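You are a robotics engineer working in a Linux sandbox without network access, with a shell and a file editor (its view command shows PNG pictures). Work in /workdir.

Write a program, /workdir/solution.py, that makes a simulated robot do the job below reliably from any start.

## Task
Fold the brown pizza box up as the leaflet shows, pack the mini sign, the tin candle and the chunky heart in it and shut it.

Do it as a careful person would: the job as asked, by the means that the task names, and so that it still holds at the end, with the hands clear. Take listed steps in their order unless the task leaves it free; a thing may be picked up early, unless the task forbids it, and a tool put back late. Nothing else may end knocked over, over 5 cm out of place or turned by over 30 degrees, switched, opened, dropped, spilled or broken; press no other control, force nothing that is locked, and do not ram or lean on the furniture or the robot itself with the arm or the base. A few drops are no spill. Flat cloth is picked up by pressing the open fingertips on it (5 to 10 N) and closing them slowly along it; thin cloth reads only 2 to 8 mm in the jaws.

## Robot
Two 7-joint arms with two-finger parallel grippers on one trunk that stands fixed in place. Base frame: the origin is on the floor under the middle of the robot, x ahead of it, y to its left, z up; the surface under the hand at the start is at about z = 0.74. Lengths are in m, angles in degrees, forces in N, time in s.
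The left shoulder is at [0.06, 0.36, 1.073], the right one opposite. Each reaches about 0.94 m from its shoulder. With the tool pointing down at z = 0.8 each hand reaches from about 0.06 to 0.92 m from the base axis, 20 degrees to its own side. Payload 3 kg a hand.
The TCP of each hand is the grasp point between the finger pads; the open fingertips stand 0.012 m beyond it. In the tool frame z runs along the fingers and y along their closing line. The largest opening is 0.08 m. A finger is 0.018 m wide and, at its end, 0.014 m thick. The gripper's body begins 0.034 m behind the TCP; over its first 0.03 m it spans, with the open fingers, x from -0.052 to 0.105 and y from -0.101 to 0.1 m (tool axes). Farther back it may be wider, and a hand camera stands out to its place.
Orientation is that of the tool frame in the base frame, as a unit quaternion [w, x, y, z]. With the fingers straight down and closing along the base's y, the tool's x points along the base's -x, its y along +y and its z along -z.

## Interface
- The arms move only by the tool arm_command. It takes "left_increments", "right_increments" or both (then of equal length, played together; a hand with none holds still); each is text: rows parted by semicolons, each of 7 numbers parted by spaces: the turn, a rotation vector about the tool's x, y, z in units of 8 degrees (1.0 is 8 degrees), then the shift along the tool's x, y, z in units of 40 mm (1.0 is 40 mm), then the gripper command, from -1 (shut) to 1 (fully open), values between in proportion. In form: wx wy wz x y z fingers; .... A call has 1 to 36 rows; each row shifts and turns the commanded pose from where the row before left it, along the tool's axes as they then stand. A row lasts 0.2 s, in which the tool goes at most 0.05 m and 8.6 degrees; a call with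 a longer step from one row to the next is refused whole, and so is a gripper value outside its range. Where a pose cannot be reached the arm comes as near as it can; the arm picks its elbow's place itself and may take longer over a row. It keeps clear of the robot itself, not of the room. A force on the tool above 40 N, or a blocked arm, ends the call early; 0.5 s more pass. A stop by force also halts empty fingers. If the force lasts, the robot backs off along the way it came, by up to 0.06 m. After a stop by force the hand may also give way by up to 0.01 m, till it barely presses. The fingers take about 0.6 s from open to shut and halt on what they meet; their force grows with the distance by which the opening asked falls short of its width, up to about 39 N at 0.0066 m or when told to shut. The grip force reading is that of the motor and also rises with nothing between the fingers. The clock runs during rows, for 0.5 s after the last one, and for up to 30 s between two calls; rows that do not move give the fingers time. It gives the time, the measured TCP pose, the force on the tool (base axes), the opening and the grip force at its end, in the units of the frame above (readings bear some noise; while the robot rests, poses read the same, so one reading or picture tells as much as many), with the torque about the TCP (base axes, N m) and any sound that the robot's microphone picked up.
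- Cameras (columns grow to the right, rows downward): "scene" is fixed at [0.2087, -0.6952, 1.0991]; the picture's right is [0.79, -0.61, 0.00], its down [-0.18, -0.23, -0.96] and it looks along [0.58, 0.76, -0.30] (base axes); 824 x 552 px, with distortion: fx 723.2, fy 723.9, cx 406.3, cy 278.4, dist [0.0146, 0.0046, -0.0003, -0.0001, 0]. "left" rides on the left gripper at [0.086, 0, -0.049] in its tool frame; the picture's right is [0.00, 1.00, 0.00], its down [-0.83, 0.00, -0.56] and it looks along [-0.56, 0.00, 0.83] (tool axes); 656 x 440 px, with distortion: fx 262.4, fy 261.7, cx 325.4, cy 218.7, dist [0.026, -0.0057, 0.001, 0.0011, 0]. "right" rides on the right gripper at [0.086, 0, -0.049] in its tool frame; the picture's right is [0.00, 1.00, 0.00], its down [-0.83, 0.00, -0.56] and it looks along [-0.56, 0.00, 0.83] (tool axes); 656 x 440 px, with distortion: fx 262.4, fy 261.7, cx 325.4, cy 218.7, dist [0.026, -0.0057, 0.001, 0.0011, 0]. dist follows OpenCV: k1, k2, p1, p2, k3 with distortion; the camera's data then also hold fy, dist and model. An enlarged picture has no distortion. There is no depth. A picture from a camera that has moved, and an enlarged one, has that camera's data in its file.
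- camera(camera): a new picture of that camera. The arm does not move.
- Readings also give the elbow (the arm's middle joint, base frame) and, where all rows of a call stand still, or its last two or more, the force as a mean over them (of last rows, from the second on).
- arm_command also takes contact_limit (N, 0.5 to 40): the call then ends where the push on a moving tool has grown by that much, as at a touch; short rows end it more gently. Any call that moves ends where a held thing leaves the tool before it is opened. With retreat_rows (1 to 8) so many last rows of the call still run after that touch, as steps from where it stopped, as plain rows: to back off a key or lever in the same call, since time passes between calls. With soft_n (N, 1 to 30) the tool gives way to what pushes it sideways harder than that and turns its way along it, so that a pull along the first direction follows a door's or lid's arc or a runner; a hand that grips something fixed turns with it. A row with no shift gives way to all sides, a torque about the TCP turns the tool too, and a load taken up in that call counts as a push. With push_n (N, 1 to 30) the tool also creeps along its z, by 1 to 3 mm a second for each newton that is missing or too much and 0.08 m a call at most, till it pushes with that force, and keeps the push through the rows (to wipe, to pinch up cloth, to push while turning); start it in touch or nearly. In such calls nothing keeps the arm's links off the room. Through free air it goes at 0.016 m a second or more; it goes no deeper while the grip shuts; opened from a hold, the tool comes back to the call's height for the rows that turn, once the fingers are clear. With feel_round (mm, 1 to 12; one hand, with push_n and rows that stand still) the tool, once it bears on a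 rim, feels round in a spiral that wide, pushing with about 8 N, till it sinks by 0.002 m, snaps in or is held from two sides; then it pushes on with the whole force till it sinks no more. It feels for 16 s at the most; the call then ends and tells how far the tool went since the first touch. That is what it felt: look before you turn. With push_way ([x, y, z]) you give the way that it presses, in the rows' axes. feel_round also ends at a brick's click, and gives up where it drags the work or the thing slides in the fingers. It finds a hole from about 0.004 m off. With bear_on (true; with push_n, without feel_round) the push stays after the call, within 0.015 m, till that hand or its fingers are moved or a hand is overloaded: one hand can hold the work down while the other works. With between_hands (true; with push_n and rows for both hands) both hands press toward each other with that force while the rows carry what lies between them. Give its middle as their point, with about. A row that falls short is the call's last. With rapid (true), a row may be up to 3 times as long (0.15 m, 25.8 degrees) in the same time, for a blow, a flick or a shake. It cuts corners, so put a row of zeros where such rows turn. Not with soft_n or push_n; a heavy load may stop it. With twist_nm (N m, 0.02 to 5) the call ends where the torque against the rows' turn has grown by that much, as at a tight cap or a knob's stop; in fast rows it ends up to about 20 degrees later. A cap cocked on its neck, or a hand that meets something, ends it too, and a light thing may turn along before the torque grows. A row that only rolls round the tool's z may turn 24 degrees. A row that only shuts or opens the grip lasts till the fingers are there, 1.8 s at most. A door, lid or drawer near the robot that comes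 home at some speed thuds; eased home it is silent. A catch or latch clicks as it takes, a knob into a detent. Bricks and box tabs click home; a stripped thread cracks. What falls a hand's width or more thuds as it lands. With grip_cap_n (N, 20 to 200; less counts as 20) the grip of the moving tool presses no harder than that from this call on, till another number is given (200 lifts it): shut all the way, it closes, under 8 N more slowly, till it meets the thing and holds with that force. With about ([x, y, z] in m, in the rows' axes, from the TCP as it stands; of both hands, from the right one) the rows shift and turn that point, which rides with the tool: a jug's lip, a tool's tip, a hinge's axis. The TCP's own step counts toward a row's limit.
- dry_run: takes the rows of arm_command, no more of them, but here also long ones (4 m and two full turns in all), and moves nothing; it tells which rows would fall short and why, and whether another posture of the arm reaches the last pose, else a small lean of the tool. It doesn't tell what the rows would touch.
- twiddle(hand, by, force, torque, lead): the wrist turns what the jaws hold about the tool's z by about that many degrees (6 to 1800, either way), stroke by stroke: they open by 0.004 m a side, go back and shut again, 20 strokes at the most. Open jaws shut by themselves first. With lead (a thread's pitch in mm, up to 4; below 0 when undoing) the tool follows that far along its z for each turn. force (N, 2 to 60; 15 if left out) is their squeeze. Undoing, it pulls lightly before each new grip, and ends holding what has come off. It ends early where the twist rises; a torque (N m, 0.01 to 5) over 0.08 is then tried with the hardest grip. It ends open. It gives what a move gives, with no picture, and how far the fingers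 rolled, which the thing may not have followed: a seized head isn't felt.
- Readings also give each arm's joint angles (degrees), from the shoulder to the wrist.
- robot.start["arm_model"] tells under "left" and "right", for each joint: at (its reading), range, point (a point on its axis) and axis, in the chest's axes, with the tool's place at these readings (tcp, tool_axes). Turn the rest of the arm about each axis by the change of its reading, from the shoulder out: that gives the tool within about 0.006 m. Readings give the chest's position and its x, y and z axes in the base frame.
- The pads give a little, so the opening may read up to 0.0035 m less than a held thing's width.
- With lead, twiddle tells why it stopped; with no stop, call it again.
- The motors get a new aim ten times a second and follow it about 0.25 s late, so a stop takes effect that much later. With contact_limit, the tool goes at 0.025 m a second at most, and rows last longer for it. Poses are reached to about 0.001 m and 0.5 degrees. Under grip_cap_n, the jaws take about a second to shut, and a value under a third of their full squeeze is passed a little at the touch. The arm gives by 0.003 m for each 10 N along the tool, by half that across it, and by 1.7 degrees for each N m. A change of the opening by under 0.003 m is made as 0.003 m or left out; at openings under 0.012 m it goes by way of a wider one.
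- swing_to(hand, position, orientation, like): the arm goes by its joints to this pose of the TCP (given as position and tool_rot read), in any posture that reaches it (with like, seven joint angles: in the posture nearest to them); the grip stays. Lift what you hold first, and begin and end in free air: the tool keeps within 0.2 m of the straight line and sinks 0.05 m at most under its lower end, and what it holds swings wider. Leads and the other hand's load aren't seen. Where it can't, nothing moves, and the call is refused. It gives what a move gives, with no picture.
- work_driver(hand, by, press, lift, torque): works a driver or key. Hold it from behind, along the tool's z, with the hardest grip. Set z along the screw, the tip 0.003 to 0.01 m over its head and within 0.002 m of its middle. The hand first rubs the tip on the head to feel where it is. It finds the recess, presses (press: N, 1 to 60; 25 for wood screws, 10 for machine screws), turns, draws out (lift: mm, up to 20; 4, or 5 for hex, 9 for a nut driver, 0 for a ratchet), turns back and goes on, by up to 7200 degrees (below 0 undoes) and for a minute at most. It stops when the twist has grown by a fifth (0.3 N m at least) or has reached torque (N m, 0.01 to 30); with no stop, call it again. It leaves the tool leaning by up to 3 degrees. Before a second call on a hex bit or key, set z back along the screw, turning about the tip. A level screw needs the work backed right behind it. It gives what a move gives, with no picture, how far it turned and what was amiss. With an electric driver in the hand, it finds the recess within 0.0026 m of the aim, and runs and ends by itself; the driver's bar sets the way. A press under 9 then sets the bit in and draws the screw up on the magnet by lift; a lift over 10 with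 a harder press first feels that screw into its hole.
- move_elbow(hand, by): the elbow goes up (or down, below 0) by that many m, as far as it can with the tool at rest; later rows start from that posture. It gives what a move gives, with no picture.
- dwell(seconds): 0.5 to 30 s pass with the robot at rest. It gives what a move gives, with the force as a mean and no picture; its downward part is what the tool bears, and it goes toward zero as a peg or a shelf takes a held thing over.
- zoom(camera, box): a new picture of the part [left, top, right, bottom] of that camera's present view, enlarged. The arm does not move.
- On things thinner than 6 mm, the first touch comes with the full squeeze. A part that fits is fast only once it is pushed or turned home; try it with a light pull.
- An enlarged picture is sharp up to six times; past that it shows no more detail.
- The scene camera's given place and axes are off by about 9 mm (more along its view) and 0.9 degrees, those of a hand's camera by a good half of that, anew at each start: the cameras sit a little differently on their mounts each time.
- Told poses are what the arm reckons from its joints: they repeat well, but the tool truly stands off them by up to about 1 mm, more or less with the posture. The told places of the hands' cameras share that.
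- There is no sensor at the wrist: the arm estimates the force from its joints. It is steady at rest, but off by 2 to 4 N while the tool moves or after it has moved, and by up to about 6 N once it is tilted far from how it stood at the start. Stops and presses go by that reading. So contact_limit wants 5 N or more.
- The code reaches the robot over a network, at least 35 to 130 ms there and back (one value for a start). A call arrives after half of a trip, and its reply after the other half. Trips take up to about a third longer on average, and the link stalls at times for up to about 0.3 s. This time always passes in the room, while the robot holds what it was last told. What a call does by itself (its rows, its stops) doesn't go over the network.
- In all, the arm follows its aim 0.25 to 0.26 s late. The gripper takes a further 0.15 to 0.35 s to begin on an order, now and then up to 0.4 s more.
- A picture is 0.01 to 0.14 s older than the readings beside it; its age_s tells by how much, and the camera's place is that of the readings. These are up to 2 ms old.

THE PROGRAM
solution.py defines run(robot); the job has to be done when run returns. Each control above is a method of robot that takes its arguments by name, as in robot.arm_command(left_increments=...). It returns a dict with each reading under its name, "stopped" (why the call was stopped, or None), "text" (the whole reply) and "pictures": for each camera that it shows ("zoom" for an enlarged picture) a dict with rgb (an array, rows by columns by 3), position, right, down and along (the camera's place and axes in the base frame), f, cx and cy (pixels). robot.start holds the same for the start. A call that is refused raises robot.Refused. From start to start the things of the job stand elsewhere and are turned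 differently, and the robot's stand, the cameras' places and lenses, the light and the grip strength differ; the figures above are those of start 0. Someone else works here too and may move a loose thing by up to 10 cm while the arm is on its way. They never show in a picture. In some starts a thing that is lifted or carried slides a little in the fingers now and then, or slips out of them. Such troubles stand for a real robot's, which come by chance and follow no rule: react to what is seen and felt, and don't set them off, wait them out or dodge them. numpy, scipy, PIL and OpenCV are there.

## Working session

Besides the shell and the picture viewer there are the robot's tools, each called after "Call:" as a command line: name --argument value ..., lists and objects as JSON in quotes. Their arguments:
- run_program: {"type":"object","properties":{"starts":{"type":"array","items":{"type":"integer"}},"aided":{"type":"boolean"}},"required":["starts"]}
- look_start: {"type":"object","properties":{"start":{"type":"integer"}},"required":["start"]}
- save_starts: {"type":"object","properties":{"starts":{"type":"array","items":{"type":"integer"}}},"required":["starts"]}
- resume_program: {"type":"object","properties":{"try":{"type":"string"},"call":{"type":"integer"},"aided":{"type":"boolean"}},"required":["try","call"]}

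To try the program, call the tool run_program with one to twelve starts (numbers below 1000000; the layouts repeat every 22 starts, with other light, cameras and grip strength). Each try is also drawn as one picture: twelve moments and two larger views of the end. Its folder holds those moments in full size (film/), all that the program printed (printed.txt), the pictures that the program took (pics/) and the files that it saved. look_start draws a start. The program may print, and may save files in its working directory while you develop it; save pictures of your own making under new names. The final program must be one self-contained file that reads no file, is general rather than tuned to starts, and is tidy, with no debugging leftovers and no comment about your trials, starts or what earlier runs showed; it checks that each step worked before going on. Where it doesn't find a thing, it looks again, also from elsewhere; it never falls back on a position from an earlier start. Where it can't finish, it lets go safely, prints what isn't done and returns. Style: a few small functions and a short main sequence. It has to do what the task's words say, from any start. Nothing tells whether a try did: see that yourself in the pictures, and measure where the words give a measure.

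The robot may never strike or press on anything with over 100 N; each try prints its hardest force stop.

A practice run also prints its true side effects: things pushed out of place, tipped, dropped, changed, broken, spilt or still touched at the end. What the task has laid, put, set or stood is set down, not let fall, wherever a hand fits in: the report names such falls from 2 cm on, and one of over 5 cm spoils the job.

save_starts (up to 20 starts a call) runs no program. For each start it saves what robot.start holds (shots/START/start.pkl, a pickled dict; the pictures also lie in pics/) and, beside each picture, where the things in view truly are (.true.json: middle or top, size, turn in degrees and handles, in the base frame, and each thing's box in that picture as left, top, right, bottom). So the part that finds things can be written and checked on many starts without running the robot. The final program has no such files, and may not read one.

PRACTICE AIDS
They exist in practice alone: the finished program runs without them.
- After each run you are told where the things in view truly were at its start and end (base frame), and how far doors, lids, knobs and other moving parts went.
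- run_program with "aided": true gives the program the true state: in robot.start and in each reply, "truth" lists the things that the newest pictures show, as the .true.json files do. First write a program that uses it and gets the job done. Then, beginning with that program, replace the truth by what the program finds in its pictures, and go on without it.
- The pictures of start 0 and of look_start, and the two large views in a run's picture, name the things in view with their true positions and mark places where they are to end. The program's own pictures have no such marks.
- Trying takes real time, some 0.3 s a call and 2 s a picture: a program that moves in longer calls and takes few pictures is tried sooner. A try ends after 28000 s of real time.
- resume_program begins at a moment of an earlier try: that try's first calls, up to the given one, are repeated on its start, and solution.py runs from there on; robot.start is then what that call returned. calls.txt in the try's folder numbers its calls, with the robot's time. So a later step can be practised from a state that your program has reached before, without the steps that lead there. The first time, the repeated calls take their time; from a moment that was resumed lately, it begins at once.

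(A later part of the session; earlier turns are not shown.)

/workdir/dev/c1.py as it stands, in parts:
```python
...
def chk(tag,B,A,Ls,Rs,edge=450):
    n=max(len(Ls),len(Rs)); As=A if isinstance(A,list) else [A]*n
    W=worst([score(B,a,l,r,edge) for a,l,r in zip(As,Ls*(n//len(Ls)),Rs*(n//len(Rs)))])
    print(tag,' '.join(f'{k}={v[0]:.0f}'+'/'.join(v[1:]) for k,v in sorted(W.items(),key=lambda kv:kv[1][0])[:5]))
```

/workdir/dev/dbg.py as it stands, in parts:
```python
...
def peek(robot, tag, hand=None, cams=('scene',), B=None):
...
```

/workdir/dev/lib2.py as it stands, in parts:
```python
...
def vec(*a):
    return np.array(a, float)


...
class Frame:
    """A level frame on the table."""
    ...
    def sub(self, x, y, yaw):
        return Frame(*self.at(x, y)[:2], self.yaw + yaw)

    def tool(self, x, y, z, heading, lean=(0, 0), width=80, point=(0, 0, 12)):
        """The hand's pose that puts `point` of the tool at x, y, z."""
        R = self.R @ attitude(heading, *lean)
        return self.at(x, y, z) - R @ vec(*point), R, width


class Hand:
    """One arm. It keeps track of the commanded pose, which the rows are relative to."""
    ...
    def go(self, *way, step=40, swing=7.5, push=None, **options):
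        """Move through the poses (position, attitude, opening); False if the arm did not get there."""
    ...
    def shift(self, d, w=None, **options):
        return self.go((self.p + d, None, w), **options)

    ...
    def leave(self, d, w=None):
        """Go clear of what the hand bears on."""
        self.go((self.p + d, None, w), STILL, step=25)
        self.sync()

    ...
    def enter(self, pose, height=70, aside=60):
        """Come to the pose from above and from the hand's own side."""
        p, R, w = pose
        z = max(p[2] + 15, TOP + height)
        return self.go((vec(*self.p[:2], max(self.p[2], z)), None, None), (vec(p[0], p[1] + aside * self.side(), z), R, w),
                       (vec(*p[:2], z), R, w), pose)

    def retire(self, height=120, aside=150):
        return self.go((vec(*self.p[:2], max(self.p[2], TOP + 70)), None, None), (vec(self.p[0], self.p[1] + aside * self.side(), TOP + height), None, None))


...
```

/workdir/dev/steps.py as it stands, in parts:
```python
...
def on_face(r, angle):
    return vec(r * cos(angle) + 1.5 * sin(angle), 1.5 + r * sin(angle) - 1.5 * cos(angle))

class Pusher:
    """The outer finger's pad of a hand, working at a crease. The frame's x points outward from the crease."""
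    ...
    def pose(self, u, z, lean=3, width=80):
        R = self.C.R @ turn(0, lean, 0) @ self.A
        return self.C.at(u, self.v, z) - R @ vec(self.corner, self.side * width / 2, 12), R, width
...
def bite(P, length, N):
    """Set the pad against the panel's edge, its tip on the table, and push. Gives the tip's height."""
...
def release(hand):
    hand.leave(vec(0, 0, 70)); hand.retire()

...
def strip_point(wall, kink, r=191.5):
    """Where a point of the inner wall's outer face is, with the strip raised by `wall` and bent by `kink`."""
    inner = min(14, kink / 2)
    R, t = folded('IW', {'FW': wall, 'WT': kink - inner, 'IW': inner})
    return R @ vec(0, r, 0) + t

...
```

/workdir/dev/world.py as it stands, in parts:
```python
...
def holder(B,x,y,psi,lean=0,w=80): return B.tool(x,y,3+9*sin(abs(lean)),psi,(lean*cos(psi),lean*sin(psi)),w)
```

```bash
cd /workdir/dev && cat steps.py
```

```text
def hold(hand, F, x, y, heading, lean=0, width=80, z=3, force=28):
    pose = F.tool(x, y, z + 3 + 9 * sin(abs(lean)), heading, (lean * cos(heading), lean * sin(heading)), width)
    ok = hand.enter(pose) and hand.press(6)
    out = hand.p[:2] - (60, 360 * hand.side())
    back = vec(*out, 0) / np.linalg.norm(out) * -0.11 * (force - 6)
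    ok = ok and hand.go((hand.p + back, None, None), STILL, STILL, STILL, push=vec(0, 0, -force), bear_on=True)
    print('  hold', F.local(hand.point()), hand.force @ F.R)
    return ok

def on_face(r, angle):
    return vec(r * cos(angle) + 1.5 * sin(angle), 1.5 + r * sin(angle) - 1.5 * cos(angle))

class Pusher:
    """The outer finger's pad of a hand, working at a crease. The frame's x points outward from the crease."""
    def __init__(self, hand, crease, v, heading, lean):
        self.hand, self.C, self.v = hand, crease, v
        self.A = attitude(heading, lean * cos(heading), lean * sin(heading))
        self.corner, self.side = 9 * np.sign(lean), np.sign(self.A[0, 1])
    def pose(self, u, z, lean=3, width=80):
        R = self.C.R @ turn(0, lean, 0) @ self.A
        return self.C.at(u, self.v, z) - R @ vec(self.corner, self.side * width / 2, 12), R, width
    def where(self):
        return self.C.local(self.hand.point(self.corner, self.side * self.hand.width / 2))
    def rep(self, tag):
        peek(self.hand.robot, '  %s pad %s F %s' % (tag, self.where(), self.hand.force @ self.C.R))

def bite(P, length, N):
    """Set the pad against the panel's edge, its tip on the table, and push. Gives the tip's height."""
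    hand = P.hand
    hand.go(P.pose(length + 4, 5))
    hand.press(4)
    z = P.where()[2]
    hand.go(*[STILL] * 7, push=P.C.R @ vec(-N, 0, -N / 3))
    print('  bite', P.where(), hand.force @ P.C.R)
    return z

def lift_edge(P, length, N=15, rise=20):
    hand, C = P.hand, P.C
    hand.enter(P.pose(length + 4, 5))
    bite(P, length, N)
    a = np.degrees(np.arcsin(rise / length))
    p = hand.p
    hand.go(*[(p + C.R @ vec(length * (cos(t) - 1), 0, length * sin(t)), None, None) for t in np.linspace(0, a, 6)[1:]])
    P.rep('lifted')
    hand.leave(C.R @ vec(22, 0, 0))

def fold_up(hand, crease, v, heading, lean, length, top, over=False, lean_top=22, width_top=45, N=15):
    P = Pusher(hand, crease, v, heading, lean)
    lean0, lap0, squeeze = (20, 12, (3, 0)) if over else (3, 4, (0, -N / 3))
    def at(a):
        lean, width = np.interp(a, (40, 135), (lean0, lean_top)), np.interp(a, (45, 100), (80, width_top))
        lap = np.interp(a, (35, 70), (lap0, 8))
        u, z = on_face(length, a) - lap * vec(sin(lean), cos(lean)) if a < 90 - lean else on_face(length - lap, a)
        p, R, w = P.pose(u - np.interp(a, (35, 90), squeeze), z, lean, width)
        return p + offset, R, w
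    offset = 0
    if over:
        hand.enter(P.pose(length + 8, -12, lean0)); hand.go(at(0), step=8)
    else:
        lift_edge(P, length, N)
        bite(P, length, N)
        offset = hand.p - at(4)[0]
    hand.go(*[at(a) for a in np.arange(8, 50, 5)]); P.rep('45')
    hand.go(*[at(a) for a in np.linspace(53, top, 14)], STILL); P.rep('top')
    hand.go(*[at(a) for a in np.linspace(top, 100, 5)])
    hand.leave(crease.R @ vec(25, 0, 25))
    hand.retire()

def release(hand):
    hand.leave(vec(0, 0, 70)); hand.retire()

def sides(robot, L, R, B):
    L.retire(150)
    hold(R, B, -30, -30, 235, 20)
    fold_up(L, B.sub(86.6, 0, 0), 70, 90, 15, 48, 160)
    release(R); B, A = peek(robot, 'far side')
    hold(L, B, 20, 55, 90)
    fold_up(R, B.sub(-86.6, 0, 180), 80, 90, 20, 48, 160, True)
    release(L); B, A = peek(robot, 'near side')
    return B

def together(L, R, ways, step=40, swing=7.5, **options):
    """Both hands through the same number of poses, one row each."""
    rows = [h.rows(w, 1e3, 1e3) for h, w in zip((L, R), ways)]
    for i in range(0, len(rows[0]), 36):
        text = {h.name + '_increments': ';'.join(' '.join('%.5f' % v for v in row) for row in r[i:i + 36]) for h, r in zip((L, R), rows)}
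        L.last = R.last = L.robot.arm_command(**text, **options)
        if L.last['stopped']:
            print('   STOP both', L.last['stopped'][:110]); L.sync(); R.sync()
            return False
    return True

def drag(L, R, B, T, force=6, step=5):
    spots = ((L, 0, 30, 180, (-15, 12)), (R, 0, -220, 180, (-15, -12)))
    for hand, x, y, heading, lean in spots:
        hand.enter(B.tool(x, y, 12, heading, lean, width=0))
        hand.press(force)
    n = int(max(np.linalg.norm(B.at(x, y) - T.at(x, y)) for _, x, y, *_ in spots) / step) + 2
    F = [Frame(*(B.o + t * (T.o - B.o))[:2], B.yaw + t * (T.yaw - B.yaw)) for t in np.arange(1, n + 1) / n]
    together(L, R, [[(hand.p + f.at(x, y) - B.at(x, y), None, None) for f in F] for hand, x, y, *_ in spots], push_n=force)
    print('  drag F', L.force, R.force)
    together(L, R, [[(h.p + vec(0, 0, z), None, None) for z in (15, 40, 40)] for h in (L, R)]); L.sync(); R.sync()

def ear_way(B, A, ear, heading, lean, top=150, reach=44, z=25):
    """Poses in which the shut fingers just touch the ear's outer face, as it swings in."""
    s, e = np.sign(PANELS[ear][3][0][0]), PANELS[ear][2][1]
    T = attitude(heading, *lean)
    corners = np.array([T @ vec(a, b, -c) for a in (9, -9) for b in (14, -14) for c in (0, 25)])
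    way = []
    for a in (-45, *np.linspace(-10, top, 17)):
        R, t = folded(ear, {**A, ear: a})
        P, n = R @ vec(111 * s, (88.2 + reach) * e, 0) + t, -R[:, 2]
        tip, level = vec(*P[:2], z), vec(*n[:2], 0)
        tip -= level * ((tip + corners - P) @ n).min() / (level @ n)
        way.append(B.tool(*tip, heading, lean, 0))
    return way

def fold_ear(hand, B, A, ear, heading, lean, top=150):
    way = ear_way(B, A, ear, heading, lean, top)
    hand.enter(way[0], height=90, aside=0)
    hand.go(*way[1:10]); peek(hand.robot, '  mid', hand, B=B)
    hand.go(*way[10:], STILL); peek(hand.robot, '  top', hand, B=B)
    hand.go(*way[-2:7:-2]); hand.shift(vec(0, 0, 65))

def strip_point(wall, kink, r=191.5):
    """Where a point of the inner wall's outer face is, with the strip raised by `wall` and bent by `kink`."""
    inner = min(14, kink / 2)
    R, t = folded('IW', {'FW': wall, 'WT': kink - inner, 'IW': inner})
    return R @ vec(0, r, 0) + t

def raise_front(L, R, B):
    hold(R, B, 0, -55, 270)
    P = Pusher(L, B.sub(0, 91.5, 90), 0, 90, 0)
    L.enter(P.pose(104, 5))
    for stages in (((4, 8), (7, 22), (9, 33)), ((4, 12), (10, 26), (16, 38), (22, 50), (26, 62))):
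        bite(P, 100, 13)
        p = L.p - B.R @ strip_point(0, 4 if len(stages) > 3 else 0)
        for stage in stages:
            L.go((p + B.R @ strip_point(*stage), None, None), step=4); P.rep(stage)
        L.go((p + B.R @ strip_point(stage[0] * 0.7, stage[1] * 0.6), None, None), step=8); L.leave(B.R @ vec(0, 25, 0))
        P.rep('rest')
    release(R)

def roll_front(L, R, B, w=38):
    hold(R, B, 0, -175, 270)
    def at(y, z, width=w):
        """The inner finger's back corner at y, z."""
        return B.tool(0, y, z, 180, (0, 0), width, (0, -width / 2 - 14, 12))
    def curl(wall, kink, lap=10):
        return at(*(strip_point(wall, kink) - vec(0, 0, lap) if wall + kink < 90 else strip_point(wall, kink, 191.5 - lap))[1:])
    rep = lambda t: peek(L.robot, '  ' + str(t), L, B=B)
    L.enter(at(194, 20), 70, 0); rep('start')
    for stage in ((14,30),(24,45),(28,65),(35,80),(60,78),(84,75),(86,92)):
        L.go(curl(*stage), step=4); rep(stage)
    y = B.local(L.point(0, -w / 2 - 14))[1]
    for y, z in ((y+1, 44), (y+3, 36), (96 - w - 14, 26), (96 - w - 14, 14)):
        if not L.go(at(y, z), step=3): return rep('stop')
        rep('down %d' % z)
    release(R); rep('free')
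    L.robot.camera(camera='left')
    for width in (28, 18, 12, 0):
        L.go((B.tool(0, 96 - max(width, 14) / 2, 14, 180)[0], None, width), STILL, STILL, STILL); rep('shut %d' % width); print(L.last['text'][-200:] if 'click' in L.last['text'] else '')
    L.go((None, None, 30), STILL, STILL); L.shift(vec(0, 0, 60))

def front_ears(robot, L, R, B):
    A={'fS':84,'nS':84}
    hold(R,B,0,-175,270)
    for ear in ('fFE','nFE'):
        fold_ear(L,B,A,ear,90,(0,15)); B,_=peek(robot,ear)
    L.retire(); release(R); return B
```

```bash
cd /workdir/dev && cat c1.py c2.py && cat world.py | head -120 && cat kin.py
```

```text
from opt import *
exec(open('lib2.py').read()); exec(open('steps.py').read())
def chk(tag,B,A,Ls,Rs,edge=450):
    n=max(len(Ls),len(Rs)); As=A if isinstance(A,list) else [A]*n
    W=worst([score(B,a,l,r,edge) for a,l,r in zip(As,Ls*(n//len(Ls)),Rs*(n//len(Rs)))])
    print(tag,' '.join(f'{k}={v[0]:.0f}'+'/'.join(v[1:]) for k,v in sorted(W.items(),key=lambda kv:kv[1][0])[:5]))
from c1 import *
for edge in (450,560):
  B=Frame(edge+100,100,0); A={'fS':70,'nS':70}
  for ear in ('fFE','nFE'):
    for lean in (10,20):
      w=ear_way(B,A,ear,90,(0,lean))
      chk((edge,ear,lean),B,[{**A,ear:a} for a in (0,*np.linspace(0,150,16))],w,[holder(B,0,-75,270)],edge)
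"""Offline clearance model: both arms + card panels (mm in, mm out)."""
import numpy as np, mujoco, kin
from scipy.spatial.transform import Rotation as Rot
from lib2 import turn, attitude, vec, Frame, sin, cos
# name: (parent, hinge point (flat X,Y), outward dir (flat), outline)
def rect(x0,x1,y0,y1): return [(x0,y0),(x1,y0),(x1,y1),(x0,y1)]
PAN={'base':(None,None,None,rect(-86.6,86.6,-91.5,91.5)),
 'FW':('base',(0,91.5),(0,1),rect(-85,85,91.5,139.7)),'WT':('FW',(0,139.7),(0,1),rect(-83.5,83.5,139.7,146.4)),'IW':('WT',(0,146.4),(0,1),rect(-83,83,146.4,194.5)),
 'BW':('base',(0,-91.5),(0,-1),rect(-85,85,-139.7,-91.5)),'LID':('BW',(0,-139.7),(0,-1),rect(-82,82,-312.5,-139.7)),'FLAP':('LID',(0,-312.5),(0,-1),[(-76,-312.5),(76,-312.5),(65.5,-351.7),(-65.5,-351.7)])}
for n,s in (('f',1),('n',-1)):
    PAN[n+'S']=('base',(86.6*s,0),(s,0),rect(86.6*s,134.6*s,-88.2,88.2))
    PAN[n+'FE']=(n+'S',(0,88.2),(0,1),rect(90*s,133*s,88.2,147)); PAN[n+'BE']=(n+'S',(0,-88.2),(0,-1),rect(90*s,133*s,-143,-88.2))
    PAN[n+'W']=('LID',(82*s,0),(s,0),[(82*s,-305),(122.3*s,-290),(122.3*s,-192),(82*s,-146)])
def place(A):
    T={}
    for n,(par,h,d,_) in PAN.items():
        if par is None: T[n]=(np.eye(3),np.zeros(3)); continue
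        R=turn(*(A.get(n,0)*vec(d[1],-d[0],0))); o=vec(*h,1.5); Rp,tp=T[par]; T[n]=(Rp@R,Rp@(o-R@o)+tp)
    return T
PARTS=[p for p in kin.PARTS]+[(7,'box',[.009,.007,.023],0,0)]*2
def build():
    x='';A=''
    def mesh(name,V):
        nonlocal x,A
        A+=f'<mesh name="{name}" vertex="{" ".join(str(c) for v in V for c in v)}"/>'; x+=f'<body mocap="true"><geom type="mesh" mesh="{name}"/></body>'
    for h in 'lr':
        for i,(f,t,s,p,a) in enumerate(PARTS):
            if t=='box': mesh(f'{h}{i}',[np.array(s)*(a_,b_,c_) for a_ in (1,-1) for b_ in (1,-1) for c_ in (1,-1)])
            else: x+=f'<body mocap="true"><geom type="{t}" size="{" ".join(map(str,s))}"/></body>'
    for n,v in PAN.items(): mesh(n,[(a/1000,b/1000,z) for a,b in v[3] for z in (0,.003)])
    m=mujoco.MjModel.from_xml_string(f'<mujoco><asset>{A}</asset><worldbody>{x}</worldbody></mujoco>');return m,mujoco.MjData(m)
kin.M,kin.D=M,D=build();N=kin.N
def solve(h,pose,q=None):
    p,R,w=pose;p=p/1000
    if q is None:
        psi=np.degrees(np.arctan2(R[1,0],R[0,0])); lo=-70 if h=='left' else 70; psi=(psi-lo)%360+lo
        q,e=kin.travel(h,p+[0,0,.1],attitude(psi),spin=psi-180)
    return kin.travel(h,p,R,q)
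def card_gap(B,A,k,parts=range(8,12),skip=()):
    for i,(n,(R,t)) in enumerate(place(A).items()):
        D.mocap_pos[2*N+i]=B.at(*t)/1000; D.mocap_quat[2*N+i]=Rot.from_matrix(B.R@R).as_quat()[[3,0,1,2]]
    mujoco.mj_kinematics(M,D); best=(999,)
    for i in parts:
        for j,n in enumerate(PAN):
            if n in skip: continue
            d=mujoco.mj_geomDistance(M,D,k*N+i,2*N+j,0.1,None)*1000
            if d and d<best[0]: best=(round(d),kin.NAMES[i],n)
    return best
def check(B,A,pl,pr,ql=None,qr=None):
    ql,el=solve('left',pl,ql); qr,er=solve('right',pr,qr)
    g=kin.gap(ql,qr,pl[2]/1000,pr[2]/1000)
    sl,sr=kin.slack('left',ql),kin.slack('right',qr)
    return dict(arms=g,cl=card_gap(B,A,0),cr=card_gap(B,A,1),L=sl,R=sr),ql,qr
def show(tag,r): print(tag,' '.join(f'{k}={"/".join(map(str,v))}' for k,v in r.items()))
def swivel(h,q,pose,deg):
    """move the elbow along the null space; deg>0 = outward"""
    p,R,_=pose; s=1 if h=='left' else -1
    for _ in range(int(abs(deg)/2)):
        F=kin.frames(h,q); n=np.linalg.svd(kin.jac(h,F))[2][-1]
        F2=kin.frames(h,q+n*0.5); d=F2[3][:3,3]-F[3][:3,3]
        a=F[4][:3,3]-F[0][:3,3]; a/=np.linalg.norm(a); e=F[3][:3,3]-F[0][:3,3]; e-=a*(e@a); t=np.cross(e,a)*s/np.linalg.norm(e)
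        q=q+n*0.5*np.radians(2*np.sign(deg))*np.linalg.norm(e)/(d@t); q,_=kin.ik(h,p/1000,R,q)
    return q
def pad(C,heading,u,v,z,w=80,lean=(3,0)):
    side=np.sign(attitude(heading)[0,1]); return C.tool(u,v,z,heading,lean,w,(0,side*w/2,12))
def holder(B,x,y,psi,lean=0,w=80): return B.tool(x,y,3+9*sin(abs(lean)),psi,(lean*cos(psi),lean*sin(psi)),w)
"""Offline arm model (own approximation of a Panda pair) for reach and clearance studies."""
import numpy as np, mujoco
from scipy.spatial.transform import Rotation as Rot
from lib0 import Rx,Ry,Rz,DOWN,box_at
DH=[(0,0,0),(0,0,-90),(0,0.316,90),(0.0825,0,90),(-0.0825,0.384,-90),(0,0,90),(0.088,0,90)]
LO=np.array([-164,-99,-164,6,-164,-33,-209.]);HI=np.array([164,99,164,174,164,179,119.])
def tof(h,q):
    s=1 if h=='right' else -1
    return np.array([s*q[0],q[1],s*q[2],-q[3],s*q[4],180-q[5],s*(q[6]+45)])
def frames(h,q):
    T=np.eye(4);T[:3,3]=[0.06,-0.36 if h=='right' else 0.36,1.073];out=[]
    for (a,d,al),t in zip(DH,np.radians(tof(h,q))):
        ca,sa=np.cos(np.radians(al)),np.sin(np.radians(al));c,s=np.cos(t),np.sin(t)
        T=T@np.array([[c,-s,0,a],[s*ca,c*ca,-sa,-d*sa],[s*sa,c*sa,ca,d*ca],[0,0,0,1]]);out.append(T)
    E=np.eye(4);E[:3,:3]=Rz(135 if h=='right' else -135);E[2,3]=0.207
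    return out+[T@E]
def jac(h,F):
    s=1 if h=='right' else -1; sg=[s,1,s,-1,s,-1,s]; p=F[7][:3,3]
    return np.array([np.r_[np.cross(F[i][:3,2],p-F[i][:3,3]),F[i][:3,2]]*sg[i] for i in range(7)]).T
Q0={'left':np.array([13.8,-5.4,5,137,0.7,48.4,18.4]),'right':np.array([4.6,2.9,5.1,118.1,-0.3,59,9.8])}
def ik(h,p,R,q,n=40):
    q=q.copy()
    for _ in range(n):
        F=frames(h,q);e=np.r_[p-F[7][:3,3],0.3*Rot.from_matrix(R@F[7][:3,:3].T).as_rotvec()]
        if np.linalg.norm(e)<2e-4: break
        J=jac(h,F);J[3:]*=0.3
        d=np.degrees(J.T@np.linalg.solve(J@J.T+2e-4*np.eye(6),e)); d*=min(1,8/np.abs(d).max())
        q=np.clip(q+d,LO,HI)
    return q,np.linalg.norm(e)
def travel(h,p,R,q=None,spin=None):
    """follow a straight path from q; spin = total turn about vertical (deg) to fix the way round"""
    q=Q0[h] if q is None else q
    T=frames(h,q)[7];p0,R0=T[:3,3],T[:3,:3]
    if spin is not None:
        for a in np.linspace(0,spin,8)[1:]: q,_=ik(h,p0,Rz(a)@R0,q,8)
        R0=Rz(spin)@R0
    rv=Rot.from_matrix(R@R0.T).as_rotvec();n=int(max(np.linalg.norm(p-p0)/0.04,np.linalg.norm(rv)/0.15))+1
    for t in np.linspace(0,1,n+1)[1:]: q,e=ik(h,p0+(p-p0)*t,Rot.from_rotvec(rv*t).as_matrix()@R0,q,40 if t==1 else 5)
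    return q,e
# (frame, type, size, pos, axis) ; frame 7 = tool
PARTS=[(3,'capsule',[.06,.04],[0,0,0],'z'),(4,'capsule',[.058,.05],[0,0,-.26],'z'),(4,'capsule',[.04,.07],[0,.075,-.12],'z'),(4,'cylinder',[.05,.045],[0,.085,0],'y'),
 (5,'cylinder',[.048,.05],[0,0,.006],'z'),(5,'cylinder',[.045,.066],[.088,.015,0],'y'),(5,'box',[.044,.04,.04],[.044,0,0],'z'),
 (6,'cylinder',[.044,.028],[0,0,.08],'z'),
 (7,'box',[.03,.1,.033],[0,0,-.067],'z'),(7,'box',[.012,.02,.02],[-.04,0,-.064],'z'),(7,'box',[.016,.016,.016],[.092,0,-.058],'z'),(7,'box',[.03,.006,.006],[.06,0,-.085],'z')]
NAMES=['elbow','fore1','fore2','wrist5','wrist6a','wrist6b','wrist6c','link7','body','block','cam','stalk','f+','f-']
def build():
    x='<mujoco><worldbody>';A=''
    for h in 'lr':
        for i,(f,t,s,p,a) in enumerate(PARTS+[(7,'box',[.009,.007,.023],0,0)]*2):
            if t=='box':
                A+=f'<mesh name="m{h}{i}" vertex="{" ".join(str(v*sg) for a_ in (1,-1) for b_ in (1,-1) for c_ in (1,-1) for v,sg in zip(s,(a_,b_,c_)))}"/>'
                x+=f'<body mocap="true"><geom type="mesh" mesh="m{h}{i}"/></body>'
            else: x+=f'<body mocap="true"><geom name="{h}{i}" type="{t}" size="{" ".join(map(str,s))}"/></body>'
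    m=mujoco.MjModel.from_xml_string(x+'</worldbody><asset>'+A+'</asset></mujoco>');return m,mujoco.MjData(m)
M,D=build();N=len(PARTS)+2
def place(k,h,q,w):
    F=frames(h,q)
    for i,(f,t,s,p,a) in enumerate(PARTS+[(7,0,0,[0,sg*(w/2+.007),-.011],'z') for sg in (1,-1)]):
        T=F[f];p=[p[0],-p[1],p[2]] if h=='left' and f==4 else [p[0],p[1],-p[2]] if h=='left' and f==5 else p;R=T[:3,:3]@(Rx(90) if a=='y' else np.eye(3));D.mocap_pos[k*N+i]=T[:3,3]+T[:3,:3]@np.array(p)
        qq=Rot.from_matrix(R).as_quat();D.mocap_quat[k*N+i]=qq[[3,0,1,2]]
def gap(ql,qr,wl=0,wr=0):
    place(0,'left',ql,wl);place(1,'right',qr,wr);mujoco.mj_kinematics(M,D);best=(1,)
    for i in range(N):
        for j in range(N):
            if np.linalg.norm(D.geom_xpos[i]-D.geom_xpos[N+j])-M.geom_rbound[i]-M.geom_rbound[N+j]>best[0]: continue
            d=mujoco.mj_geomDistance(M,D,i,N+j,0.3,None)
            if d==0: continue
            if d<best[0]: best=(d,NAMES[i],NAMES[j])
    return (round(best[0]*1000),)+best[1:]
def slack(h,q):
    """mm of reach left, and the nearest joint limit in degrees"""
    F=frames(h,q);return round((0.7165-np.linalg.norm(F[4][:3,3]-F[0][:3,3]))*1000),int(np.minimum(q-LO,HI-q)[[0,1,2,4,5,6]].min())
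if __name__=='__main__':
    np.set_printoptions(precision=4,suppress=True)
    for h in Q0: print(frames(h,Q0[h])[7])
    print(frames('right',np.array([12.9, 50.8, 17.8, 96.0, 0.9, 29.9, -73.6]))[7])
    B=box_at(.613,.017,6.3)
    from lib0 import pad
    l=pad(B,-129,20,15,Ry(-2.5)@Rx(-15)@Rz(-90)@DOWN,80,-1); r=B.tip(30,-25,5.7,Rx(15)@Rz(90)@DOWN)
    ql,e=travel('left',*l[:2]);qr,e2=travel('right',*r[:2]);print(ql,e,qr,e2,gap(ql,qr,.08,.08),slack('left',ql),slack('right',qr))
```

```bash
cd /workdir/dev && cat opt.py && cat > c3.py <<'E'
from c1 import *
def fp(B,y,z,lean,w): return B.tool(0,y,z,180,(0,lean),w,(0,w/2,12))
for edge in (450,560):
  B=Frame(edge+100,100,0); A={'fS':72,'nS':72,'fFE':85,'nFE':85}
  for hold in ((0,-55,270,0,80),(0,-75,270,0,80),(0,-78,270,20,80),(0,-78,270,30,80),(0,-175,270,0,80)):
    for p in ((113,28,0,20),(95,40,20,80),(95,40,20,45),(95,15,0,12)):
      chk((edge,hold,p),B,A,[fp(B,*p)],[holder(B,*hold)],edge)
E
python3 c3.py
```

```text
from world import *
from kin import frames,jac,LO,HI
import sys
def ik6(h,p,R):
    """natural posture: joint 3 at +8"""
    s=1 if h=='right' else -1
    w=p/1000-0.207*R[:,2]; az=np.degrees(np.arctan2(w[1]+.36*s,w[0]-.06))*s
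    psi=np.degrees(np.arctan2(R[1,0],R[0,0])); lo=-70 if h=='left' else 70; psi=(psi-lo)%360+lo
    q=np.array([az-8,35,8,100,0,45,az-s*(psi-180)]);idx=[0,1,3,4,5,6]
    for _ in range(25):
        F=frames(h,q);E=R@F[7][:3,:3].T
        e=np.r_[p/1000-F[7][:3,3],0.15*np.array([E[2,1]-E[1,2],E[0,2]-E[2,0],E[1,0]-E[0,1]])]
        if np.linalg.norm(e)<1e-3: break
        J=jac(h,F)[:,idx];J[3:]*=0.3
        d=np.degrees(J.T@np.linalg.solve(J@J.T+2e-4*np.eye(6),e)); q[idx]+=d*min(1,20/np.abs(d).max())
    return q,np.linalg.norm(e)*1000
def lowest(k): # lowest point of body/block/cam over the table (x>edge)
    out=[]
    for i in (8,9,10):
        g=k*N+i; m=M.geom_dataid[g]; V=M.mesh_vert[M.mesh_vertadr[m]:M.mesh_vertadr[m]+8]@D.geom_xmat[g].reshape(3,3).T+D.geom_xpos[g]; out.append(V*1000)
    return np.vstack(out)
def score(B,A,pl,pr,edge,cache={}):
    qs=[];T={}
    for h,p in (('left',pl),('right',pr)):
        key=(h,p[0].tobytes(),p[1].tobytes())
        if key not in cache:
            if len(cache)>50: cache.clear()
            cache[key]=ik6(h,*p[:2])
        q,e=cache[key]; qs.append(q); r,j=kin.slack(h,q); T[h[0]+'reach']=(r*0.7-e*3,); T[h[0]+'joint']=(j*2.5,)
    T['arms']=kin.gap(*qs,pl[2]/1000,pr[2]/1000)
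    for k,h in enumerate('lr'):
        g=card_gap(B,A,k); T[h+'card']=(g[0]*2,)+g[1:]
        V=lowest(k); T[h+'table']=(2*np.maximum(V[:,2]-740,edge-20-V[:,0]).min(),); T[h+'leaf']=((edge+345+0.3*(V[:,2]-740)-V[:,0]).min()+10,)
    return T
def worst(Ts):
    W={}
    for T in Ts:
        for k,v in T.items():
            if k not in W or v[0]<W[k][0]: W[k]=v
    return W
def soft(W): v=np.array([x[0] for x in W.values()],float); return -4*np.log(np.exp(-np.clip(v,-200,200)/4).sum())
def search(f,lo,hi,n=40,it=30,seed=0,x0=None):
    rng=np.random.default_rng(seed); lo,hi=vec(*lo),vec(*hi); mu=(lo+hi)/2 if x0 is None else vec(*x0); C=np.diag(((hi-lo)/3)**2+1e-9); best=(-1e9,)
    for _ in range(it):
        X=np.clip(rng.multivariate_normal(mu,C,n),lo,hi); S=[f(x) for x in X]; s=np.array([soft(w) for w in S]); o=np.argsort(-s)[:n//4]
        if s[o[0]]>best[0]: best=(s[o[0]],X[o[0]],S[o[0]])
        d=X[o]-mu; C=0.65*C+0.35*d.T@d/len(o); mu=X[o].mean(0)
    return best
def report(tag,names,b):
    print(tag,'%.0f'%b[0],' '.join(f'{n}={v:.0f}' for n,v in zip(names.split(),b[1])),'|',' '.join(f'{k}={v[0]:.0f}'+'/'.join(v[1:]) for k,v in sorted(b[2].items(),key=lambda kv:kv[1][0])[:5]),flush=True)
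(450, (0, -55, 270, 0, 80), (113, 28, 0, 20)) rcard=2body/fS arms=7body/block lcard=36body/fFE rtable=98 rreach=108
(450, (0, -55, 270, 0, 80), (95, 40, 20, 80)) arms=-9body/link7 rcard=2body/fS lcard=56body/fFE rtable=98 rreach=108
(450, (0, -55, 270, 0, 80), (95, 40, 20, 45)) rcard=2body/fS arms=6wrist5/wrist6b lcard=56body/fFE rtable=98 rreach=108
(450, (0, -55, 270, 0, 80), (95, 15, 0, 12)) arms=-7body/block rcard=2body/fS lcard=14block/fFE rtable=98 rreach=108
(450, (0, -75, 270, 0, 80), (113, 28, 0, 20)) rcard=2body/fS arms=24wrist5/wrist5 lcard=36body/fFE rtable=98 rreach=117
(450, (0, -75, 270, 0, 80), (95, 40, 20, 80)) rcard=2body/fS arms=11body/link7 lcard=56body/fFE rtable=98 rreach=117
(450, (0, -75, 270, 0, 80), (95, 40, 20, 45)) rcard=2body/fS arms=25wrist5/wrist6b lcard=56body/fFE rtable=98 ltable=113
(450, (0, -75, 270, 0, 80), (95, 15, 0, 12)) rcard=2body/fS arms=13body/block lcard=14block/fFE rtable=98 rreach=117
(450, (0, -78, 270, 20, 80), (113, 28, 0, 20)) rcard=-6body/fBE arms=19wrist5/wrist5 lcard=36body/fFE rtable=40 rjoint=125
(450, (0, -78, 270, 20, 80), (95, 40, 20, 80)) rcard=-6body/fBE arms=2wrist5/wrist5 rtable=40 lcard=56body/fFE rjoint=125
(450, (0, -78, 270, 20, 80), (95, 40, 20, 45)) rcard=-6body/fBE arms=14wrist5/wrist5 rtable=40 lcard=56body/fFE ltable=113
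(450, (0, -78, 270, 20, 80), (95, 15, 0, 12)) rcard=-6body/fBE arms=6wrist5/wrist5 lcard=14block/fFE rtable=40 ltable=122
(450, (0, -78, 270, 30, 80), (113, 28, 0, 20)) rcard=-10body/fBE rtable=0 lcard=36body/fFE arms=41wrist5/wrist5 ljoint=132
(450, (0, -78, 270, 30, 80), (95, 40, 20, 80)) rcard=-10body/fBE arms=-5wrist5/wrist5 rtable=0 lcard=56body/fFE ltable=125
(450, (0, -78, 270, 30, 80), (95, 40, 20, 45)) rcard=-10body/fBE rtable=0 arms=6wrist5/wrist5 lcard=56body/fFE ltable=113
(450, (0, -78, 270, 30, 80), (95, 15, 0, 12)) rcard=-10body/fBE rtable=0 lcard=14block/fFE arms=41wrist5/wrist5 ltable=122
(450, (0, -175, 270, 0, 80), (113, 28, 0, 20)) rcard=8body/nBE lcard=36body/fFE rtable=98 arms=101wrist5/wrist5 ljoint=132
(450, (0, -175, 270, 0, 80), (95, 40, 20, 80)) rcard=8body/nBE lcard=56body/fFE arms=87wrist5/wrist5 rtable=98 ltable=125
(450, (0, -175, 270, 0, 80), (95, 40, 20, 45)) rcard=8body/nBE lcard=56body/fFE rtable=98 arms=99wrist5/wrist5 ltable=113
(450, (0, -175, 270, 0, 80), (95, 15, 0, 12)) rcard=8body/nBE lcard=14block/fFE arms=90wrist5/wrist5 rtable=98 ltable=122
(560, (0, -55, 270, 0, 80), (113, 28, 0, 20)) arms=-14wrist5/wrist5 rcard=4body/nS lcard=36body/fFE rreach=47 rtable=99
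(560, (0, -55, 270, 0, 80), (95, 40, 20, 80)) arms=-9body/link7 rcard=4body/nS rreach=47 lcard=56body/fFE rtable=99
(560, (0, -55, 270, 0, 80), (95, 40, 20, 45)) rcard=4body/nS arms=7body/link7 rreach=47 lcard=56body/fFE rtable=99
(560, (0, -55, 270, 0, 80), (95, 15, 0, 12)) arms=-25wrist5/wrist5 rcard=4body/nS lcard=14block/fFE rreach=47 rtable=99
(560, (0, -75, 270, 0, 80), (113, 28, 0, 20)) arms=2wrist5/wrist5 rcard=4body/nS lcard=36body/fFE rreach=55 rtable=99
(560, (0, -75, 270, 0, 80), (95, 40, 20, 80)) rcard=4body/nS arms=11body/link7 rreach=55 lcard=56body/fFE rtable=99
(560, (0, -75, 270, 0, 80), (95, 40, 20, 45)) rcard=4body/nS arms=25wrist5/wrist5 rreach=55 lcard=56body/fFE rtable=99
(560, (0, -75, 270, 0, 80), (95, 15, 0, 12)) arms=-9wrist5/wrist5 rcard=4body/nS lcard=14block/fFE rreach=55 rtable=99
(560, (0, -78, 270, 20, 80), (113, 28, 0, 20)) rcard=-6body/fBE arms=25wrist5/wrist5 lcard=36body/fFE rtable=40 rreach=78
(560, (0, -78, 270, 20, 80), (95, 40, 20, 80)) rcard=-6body/fBE arms=20wrist5/wrist5 rtable=40 lcard=56body/fFE rreach=78
(560, (0, -78, 270, 20, 80), (95, 40, 20, 45)) rcard=-6body/fBE arms=31wrist5/wrist5 rtable=40 lcard=56body/fFE rreach=78
(560, (0, -78, 270, 20, 80), (95, 15, 0, 12)) rcard=-6body/fBE arms=11wrist5/wrist5 lcard=14block/fFE rtable=40 rreach=78
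(560, (0, -78, 270, 30, 80), (113, 28, 0, 20)) rcard=-10body/fBE rtable=1 arms=31wrist5/wrist5 lcard=36body/fFE rreach=80
(560, (0, -78, 270, 30, 80), (95, 40, 20, 80)) rcard=-10body/fBE rtable=1 arms=28wrist5/wrist5 lcard=56body/fFE rreach=80
(560, (0, -78, 270, 30, 80), (95, 40, 20, 45)) rcard=-10body/fBE rtable=1 arms=38wrist5/wrist5 lcard=56body/fFE rreach=80
(560, (0, -78, 270, 30, 80), (95, 15, 0, 12)) rcard=-10body/fBE rtable=1 lcard=14block/fFE arms=20wrist5/wrist5 rreach=80
(560, (0, -175, 270, 0, 80), (113, 28, 0, 20)) rcard=8body/nBE lcard=36body/fFE arms=83wrist5/wrist5 rreach=89 rtable=98
(560, (0, -175, 270, 0, 80), (95, 40, 20, 80)) rcard=8body/nBE lcard=56body/fFE arms=73wrist5/wrist5 rreach=89 rtable=98
(560, (0, -175, 270, 0, 80), (95, 40, 20, 45)) rcard=8body/nBE lcard=56body/fFE arms=85wrist5/wrist5 rreach=89 rtable=98
(560, (0, -175, 270, 0, 80), (95, 15, 0, 12)) rcard=8body/nBE lcard=14block/fFE arms=70wrist5/wrist5 rreach=89 rtable=98
```

```bash
cd /workdir/dev && cat > c3.py <<'E'
from c1 import *
def fp(B,y,z,lean,w): return B.tool(0,y,z,180,(0,lean),w,(0,w/2,12))
def fx(B,y,z,lean,w): return B.tool(0,y,z,90,(0,lean),w,(-9,0,12))
for edge in (450,560):
  B=Frame(edge+100,100,0); A={'fS':72,'nS':72,'fFE':85,'nFE':85}
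  for hold in ((0,-55,270,0,80),(0,-55,270,8,80)):
    for f,p in ((fx,(113,28,10,0)),(fx,(113,28,20,0)),(fx,(98,40,20,0)),(fx,(140,7,20,0)),(fp,(113,28,10,10)),(fp,(98,40,20,10)),(fp,(140,3,20,10))):
      chk((edge,hold,f.__name__,p),B,A,[f(B,*p)],[holder(B,*hold)],edge)
E
python3 c3.py
```

```text
(450, (0, -55, 270, 0, 80), 'fx', (113, 28, 10, 0)) rcard=2body/fS arms=11wrist5/wrist5 lcard=28body/nFE rtable=98 rreach=108
(450, (0, -55, 270, 0, 80), 'fx', (113, 28, 20, 0)) rcard=2body/fS arms=39wrist5/wrist6b lcard=40body/fFE ltable=77 rtable=98
(450, (0, -55, 270, 0, 80), 'fx', (98, 40, 20, 0)) rcard=2body/fS arms=29wrist5/wrist6b lcard=50body/nFE rtable=98 ltable=101
(450, (0, -55, 270, 0, 80), 'fx', (140, 7, 20, 0)) rcard=2body/fS ltable=35 arms=58wrist5/wrist6b lcard=68body/IW rtable=98
(450, (0, -55, 270, 0, 80), 'fp', (113, 28, 10, 10)) arms=1wrist5/wrist5 rcard=2body/fS lcard=40body/nFE rtable=98 rreach=108
(450, (0, -55, 270, 0, 80), 'fp', (98, 40, 20, 10)) rcard=2body/fS arms=20wrist5/wrist6b lcard=58body/fFE rtable=98 ltable=101
(450, (0, -55, 270, 0, 80), 'fp', (140, 3, 20, 10)) rcard=2body/fS ltable=27 arms=47wrist5/wrist6b lcard=54body/IW rtable=98
(450, (0, -55, 270, 8, 80), 'fx', (113, 28, 10, 0)) rcard=-2body/nS arms=14wrist5/wrist5 lcard=28body/nFE rtable=85 rreach=120
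(450, (0, -55, 270, 8, 80), 'fx', (113, 28, 20, 0)) rcard=-2body/nS lcard=40body/fFE arms=65wrist5/wrist5 ltable=77 rtable=85
(450, (0, -55, 270, 8, 80), 'fx', (98, 40, 20, 0)) rcard=-2body/nS lcard=50body/nFE arms=56wrist5/wrist5 rtable=85 ltable=101
(450, (0, -55, 270, 8, 80), 'fx', (140, 7, 20, 0)) rcard=-2body/nS ltable=35 lcard=68body/IW rtable=85 arms=86wrist5/wrist5
(450, (0, -55, 270, 8, 80), 'fp', (113, 28, 10, 10)) rcard=-2body/nS arms=4wrist5/wrist5 lcard=40body/nFE rtable=85 ltable=113
(450, (0, -55, 270, 8, 80), 'fp', (98, 40, 20, 10)) rcard=-2body/nS arms=35body/block lcard=58body/fFE rtable=85 ltable=101
(450, (0, -55, 270, 8, 80), 'fp', (140, 3, 20, 10)) rcard=-2body/nS ltable=27 lcard=54body/IW arms=70body/block rtable=85
(560, (0, -55, 270, 0, 80), 'fx', (113, 28, 10, 0)) arms=4wrist5/wrist5 rcard=4body/nS lcard=28body/fFE rreach=47 rtable=99
(560, (0, -55, 270, 0, 80), 'fx', (113, 28, 20, 0)) rcard=4body/nS arms=38wrist5/wrist5 lcard=40body/fFE rreach=47 ltable=77
(560, (0, -55, 270, 0, 80), 'fx', (98, 40, 20, 0)) rcard=4body/nS arms=32wrist5/wrist5 rreach=47 lcard=50body/nFE rtable=99
(560, (0, -55, 270, 0, 80), 'fx', (140, 7, 20, 0)) rcard=4body/nS ltable=35 rreach=47 arms=53wrist5/wrist5 lcard=68body/IW
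(560, (0, -55, 270, 0, 80), 'fp', (113, 28, 10, 10)) arms=-7wrist5/wrist5 rcard=4body/nS lcard=40body/nFE rreach=47 rtable=99
(560, (0, -55, 270, 0, 80), 'fp', (98, 40, 20, 10)) rcard=4body/nS arms=26wrist5/wrist5 rreach=47 lcard=58body/fFE rtable=99
(560, (0, -55, 270, 0, 80), 'fp', (140, 3, 20, 10)) rcard=4body/nS ltable=27 lcard=32body/nFE arms=43wrist5/wrist5 rreach=47
(560, (0, -55, 270, 8, 80), 'fx', (113, 28, 10, 0)) rcard=-2body/nS arms=18wrist5/wrist5 lcard=28body/fFE rreach=59 rtable=86
(560, (0, -55, 270, 8, 80), 'fx', (113, 28, 20, 0)) rcard=-2body/nS arms=36wrist5/wrist5 lcard=40body/fFE rreach=59 ltable=77
(560, (0, -55, 270, 8, 80), 'fx', (98, 40, 20, 0)) rcard=-2body/nS arms=28wrist5/wrist5 lcard=50body/nFE rreach=59 rtable=86
(560, (0, -55, 270, 8, 80), 'fx', (140, 7, 20, 0)) rcard=-2body/nS ltable=35 arms=56wrist5/wrist5 rreach=59 lcard=68body/IW
(560, (0, -55, 270, 8, 80), 'fp', (113, 28, 10, 10)) rcard=-2body/nS arms=6wrist5/wrist5 lcard=40body/nFE rreach=59 rtable=86
(560, (0, -55, 270, 8, 80), 'fp', (98, 40, 20, 10)) rcard=-2body/nS arms=21wrist5/wrist5 lcard=58body/fFE rreach=59 rtable=86
(560, (0, -55, 270, 8, 80), 'fp', (140, 3, 20, 10)) rcard=-2body/nS ltable=27 lcard=32body/nFE arms=44wrist5/wrist5 rreach=59
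```

```bash
cd /workdir/dev && cat >> steps.py <<'E'

def crease_front(L, R, B):
    hold(R, B, 0, -55, 270)
    P = Pusher(L, B.sub(0, 91.5, 90), 0, 90, 0)
    L.enter(P.pose(104, 5))
    for stages in (((4, 8), (7, 22), (9, 33)), ((4, 12), (12, 22), (22, 30), (32, 36), (42, 42))):
        bite(P, 100, 13)
        p = L.p - B.R @ strip_point(0, 4 if len(stages) > 3 else 0)
        L.go(*[(p + B.R @ strip_point(*stage), None, None) for stage in stages], step=4); P.rep(stages[-1])
        stage = stages[-1]
        L.go((p + B.R @ strip_point(stage[0] * 0.6, stage[1] * 0.6), None, None), step=8); L.leave(B.R @ vec(0, 25, 0))
        P.rep('rest')
    rep = lambda t: peek(L.robot, '  ' + str(t), L, B=B)
    def at(y, z, lean=20): return B.tool(0, y, z, 90, (0, lean), 0, (-9, 0, 12))
    L.shift(vec(0, 0, 50)); L.go(at(200, 80)); L.go(at(190, 14))
    for y, z in ((170, 22), (155, 34), (140, 42), (125, 40), (112, 32)):
        L.go(at(y, z), step=4); rep((y, z))
    L.go(at(135, 40), at(170, 30), step=10); rep('rest')
    L.go(at(152, 7), step=10)
    return at, rep
E
./mk <<'E'
def run(robot):
    L, R = Hand(robot, 'left'), Hand(robot, 'right')
    L.w = R.w = 80
    B, A = peek(robot, 'begin')
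    at, rep = crease_front(L, R, B)
    for a in (12, 25, 40, 55, 70, 82):
        u, z = on_face(np.interp(a, (12, 60), (44, 40)), a)
        L.go(at(91.5 + u, max(z, 7.5)), step=4); rep(a)
    L.go(at(120, 30), at(150, 30), step=10); rep('rest')
    L.retire(); release(R); rep('free')
E
```

```text
(no output)
```

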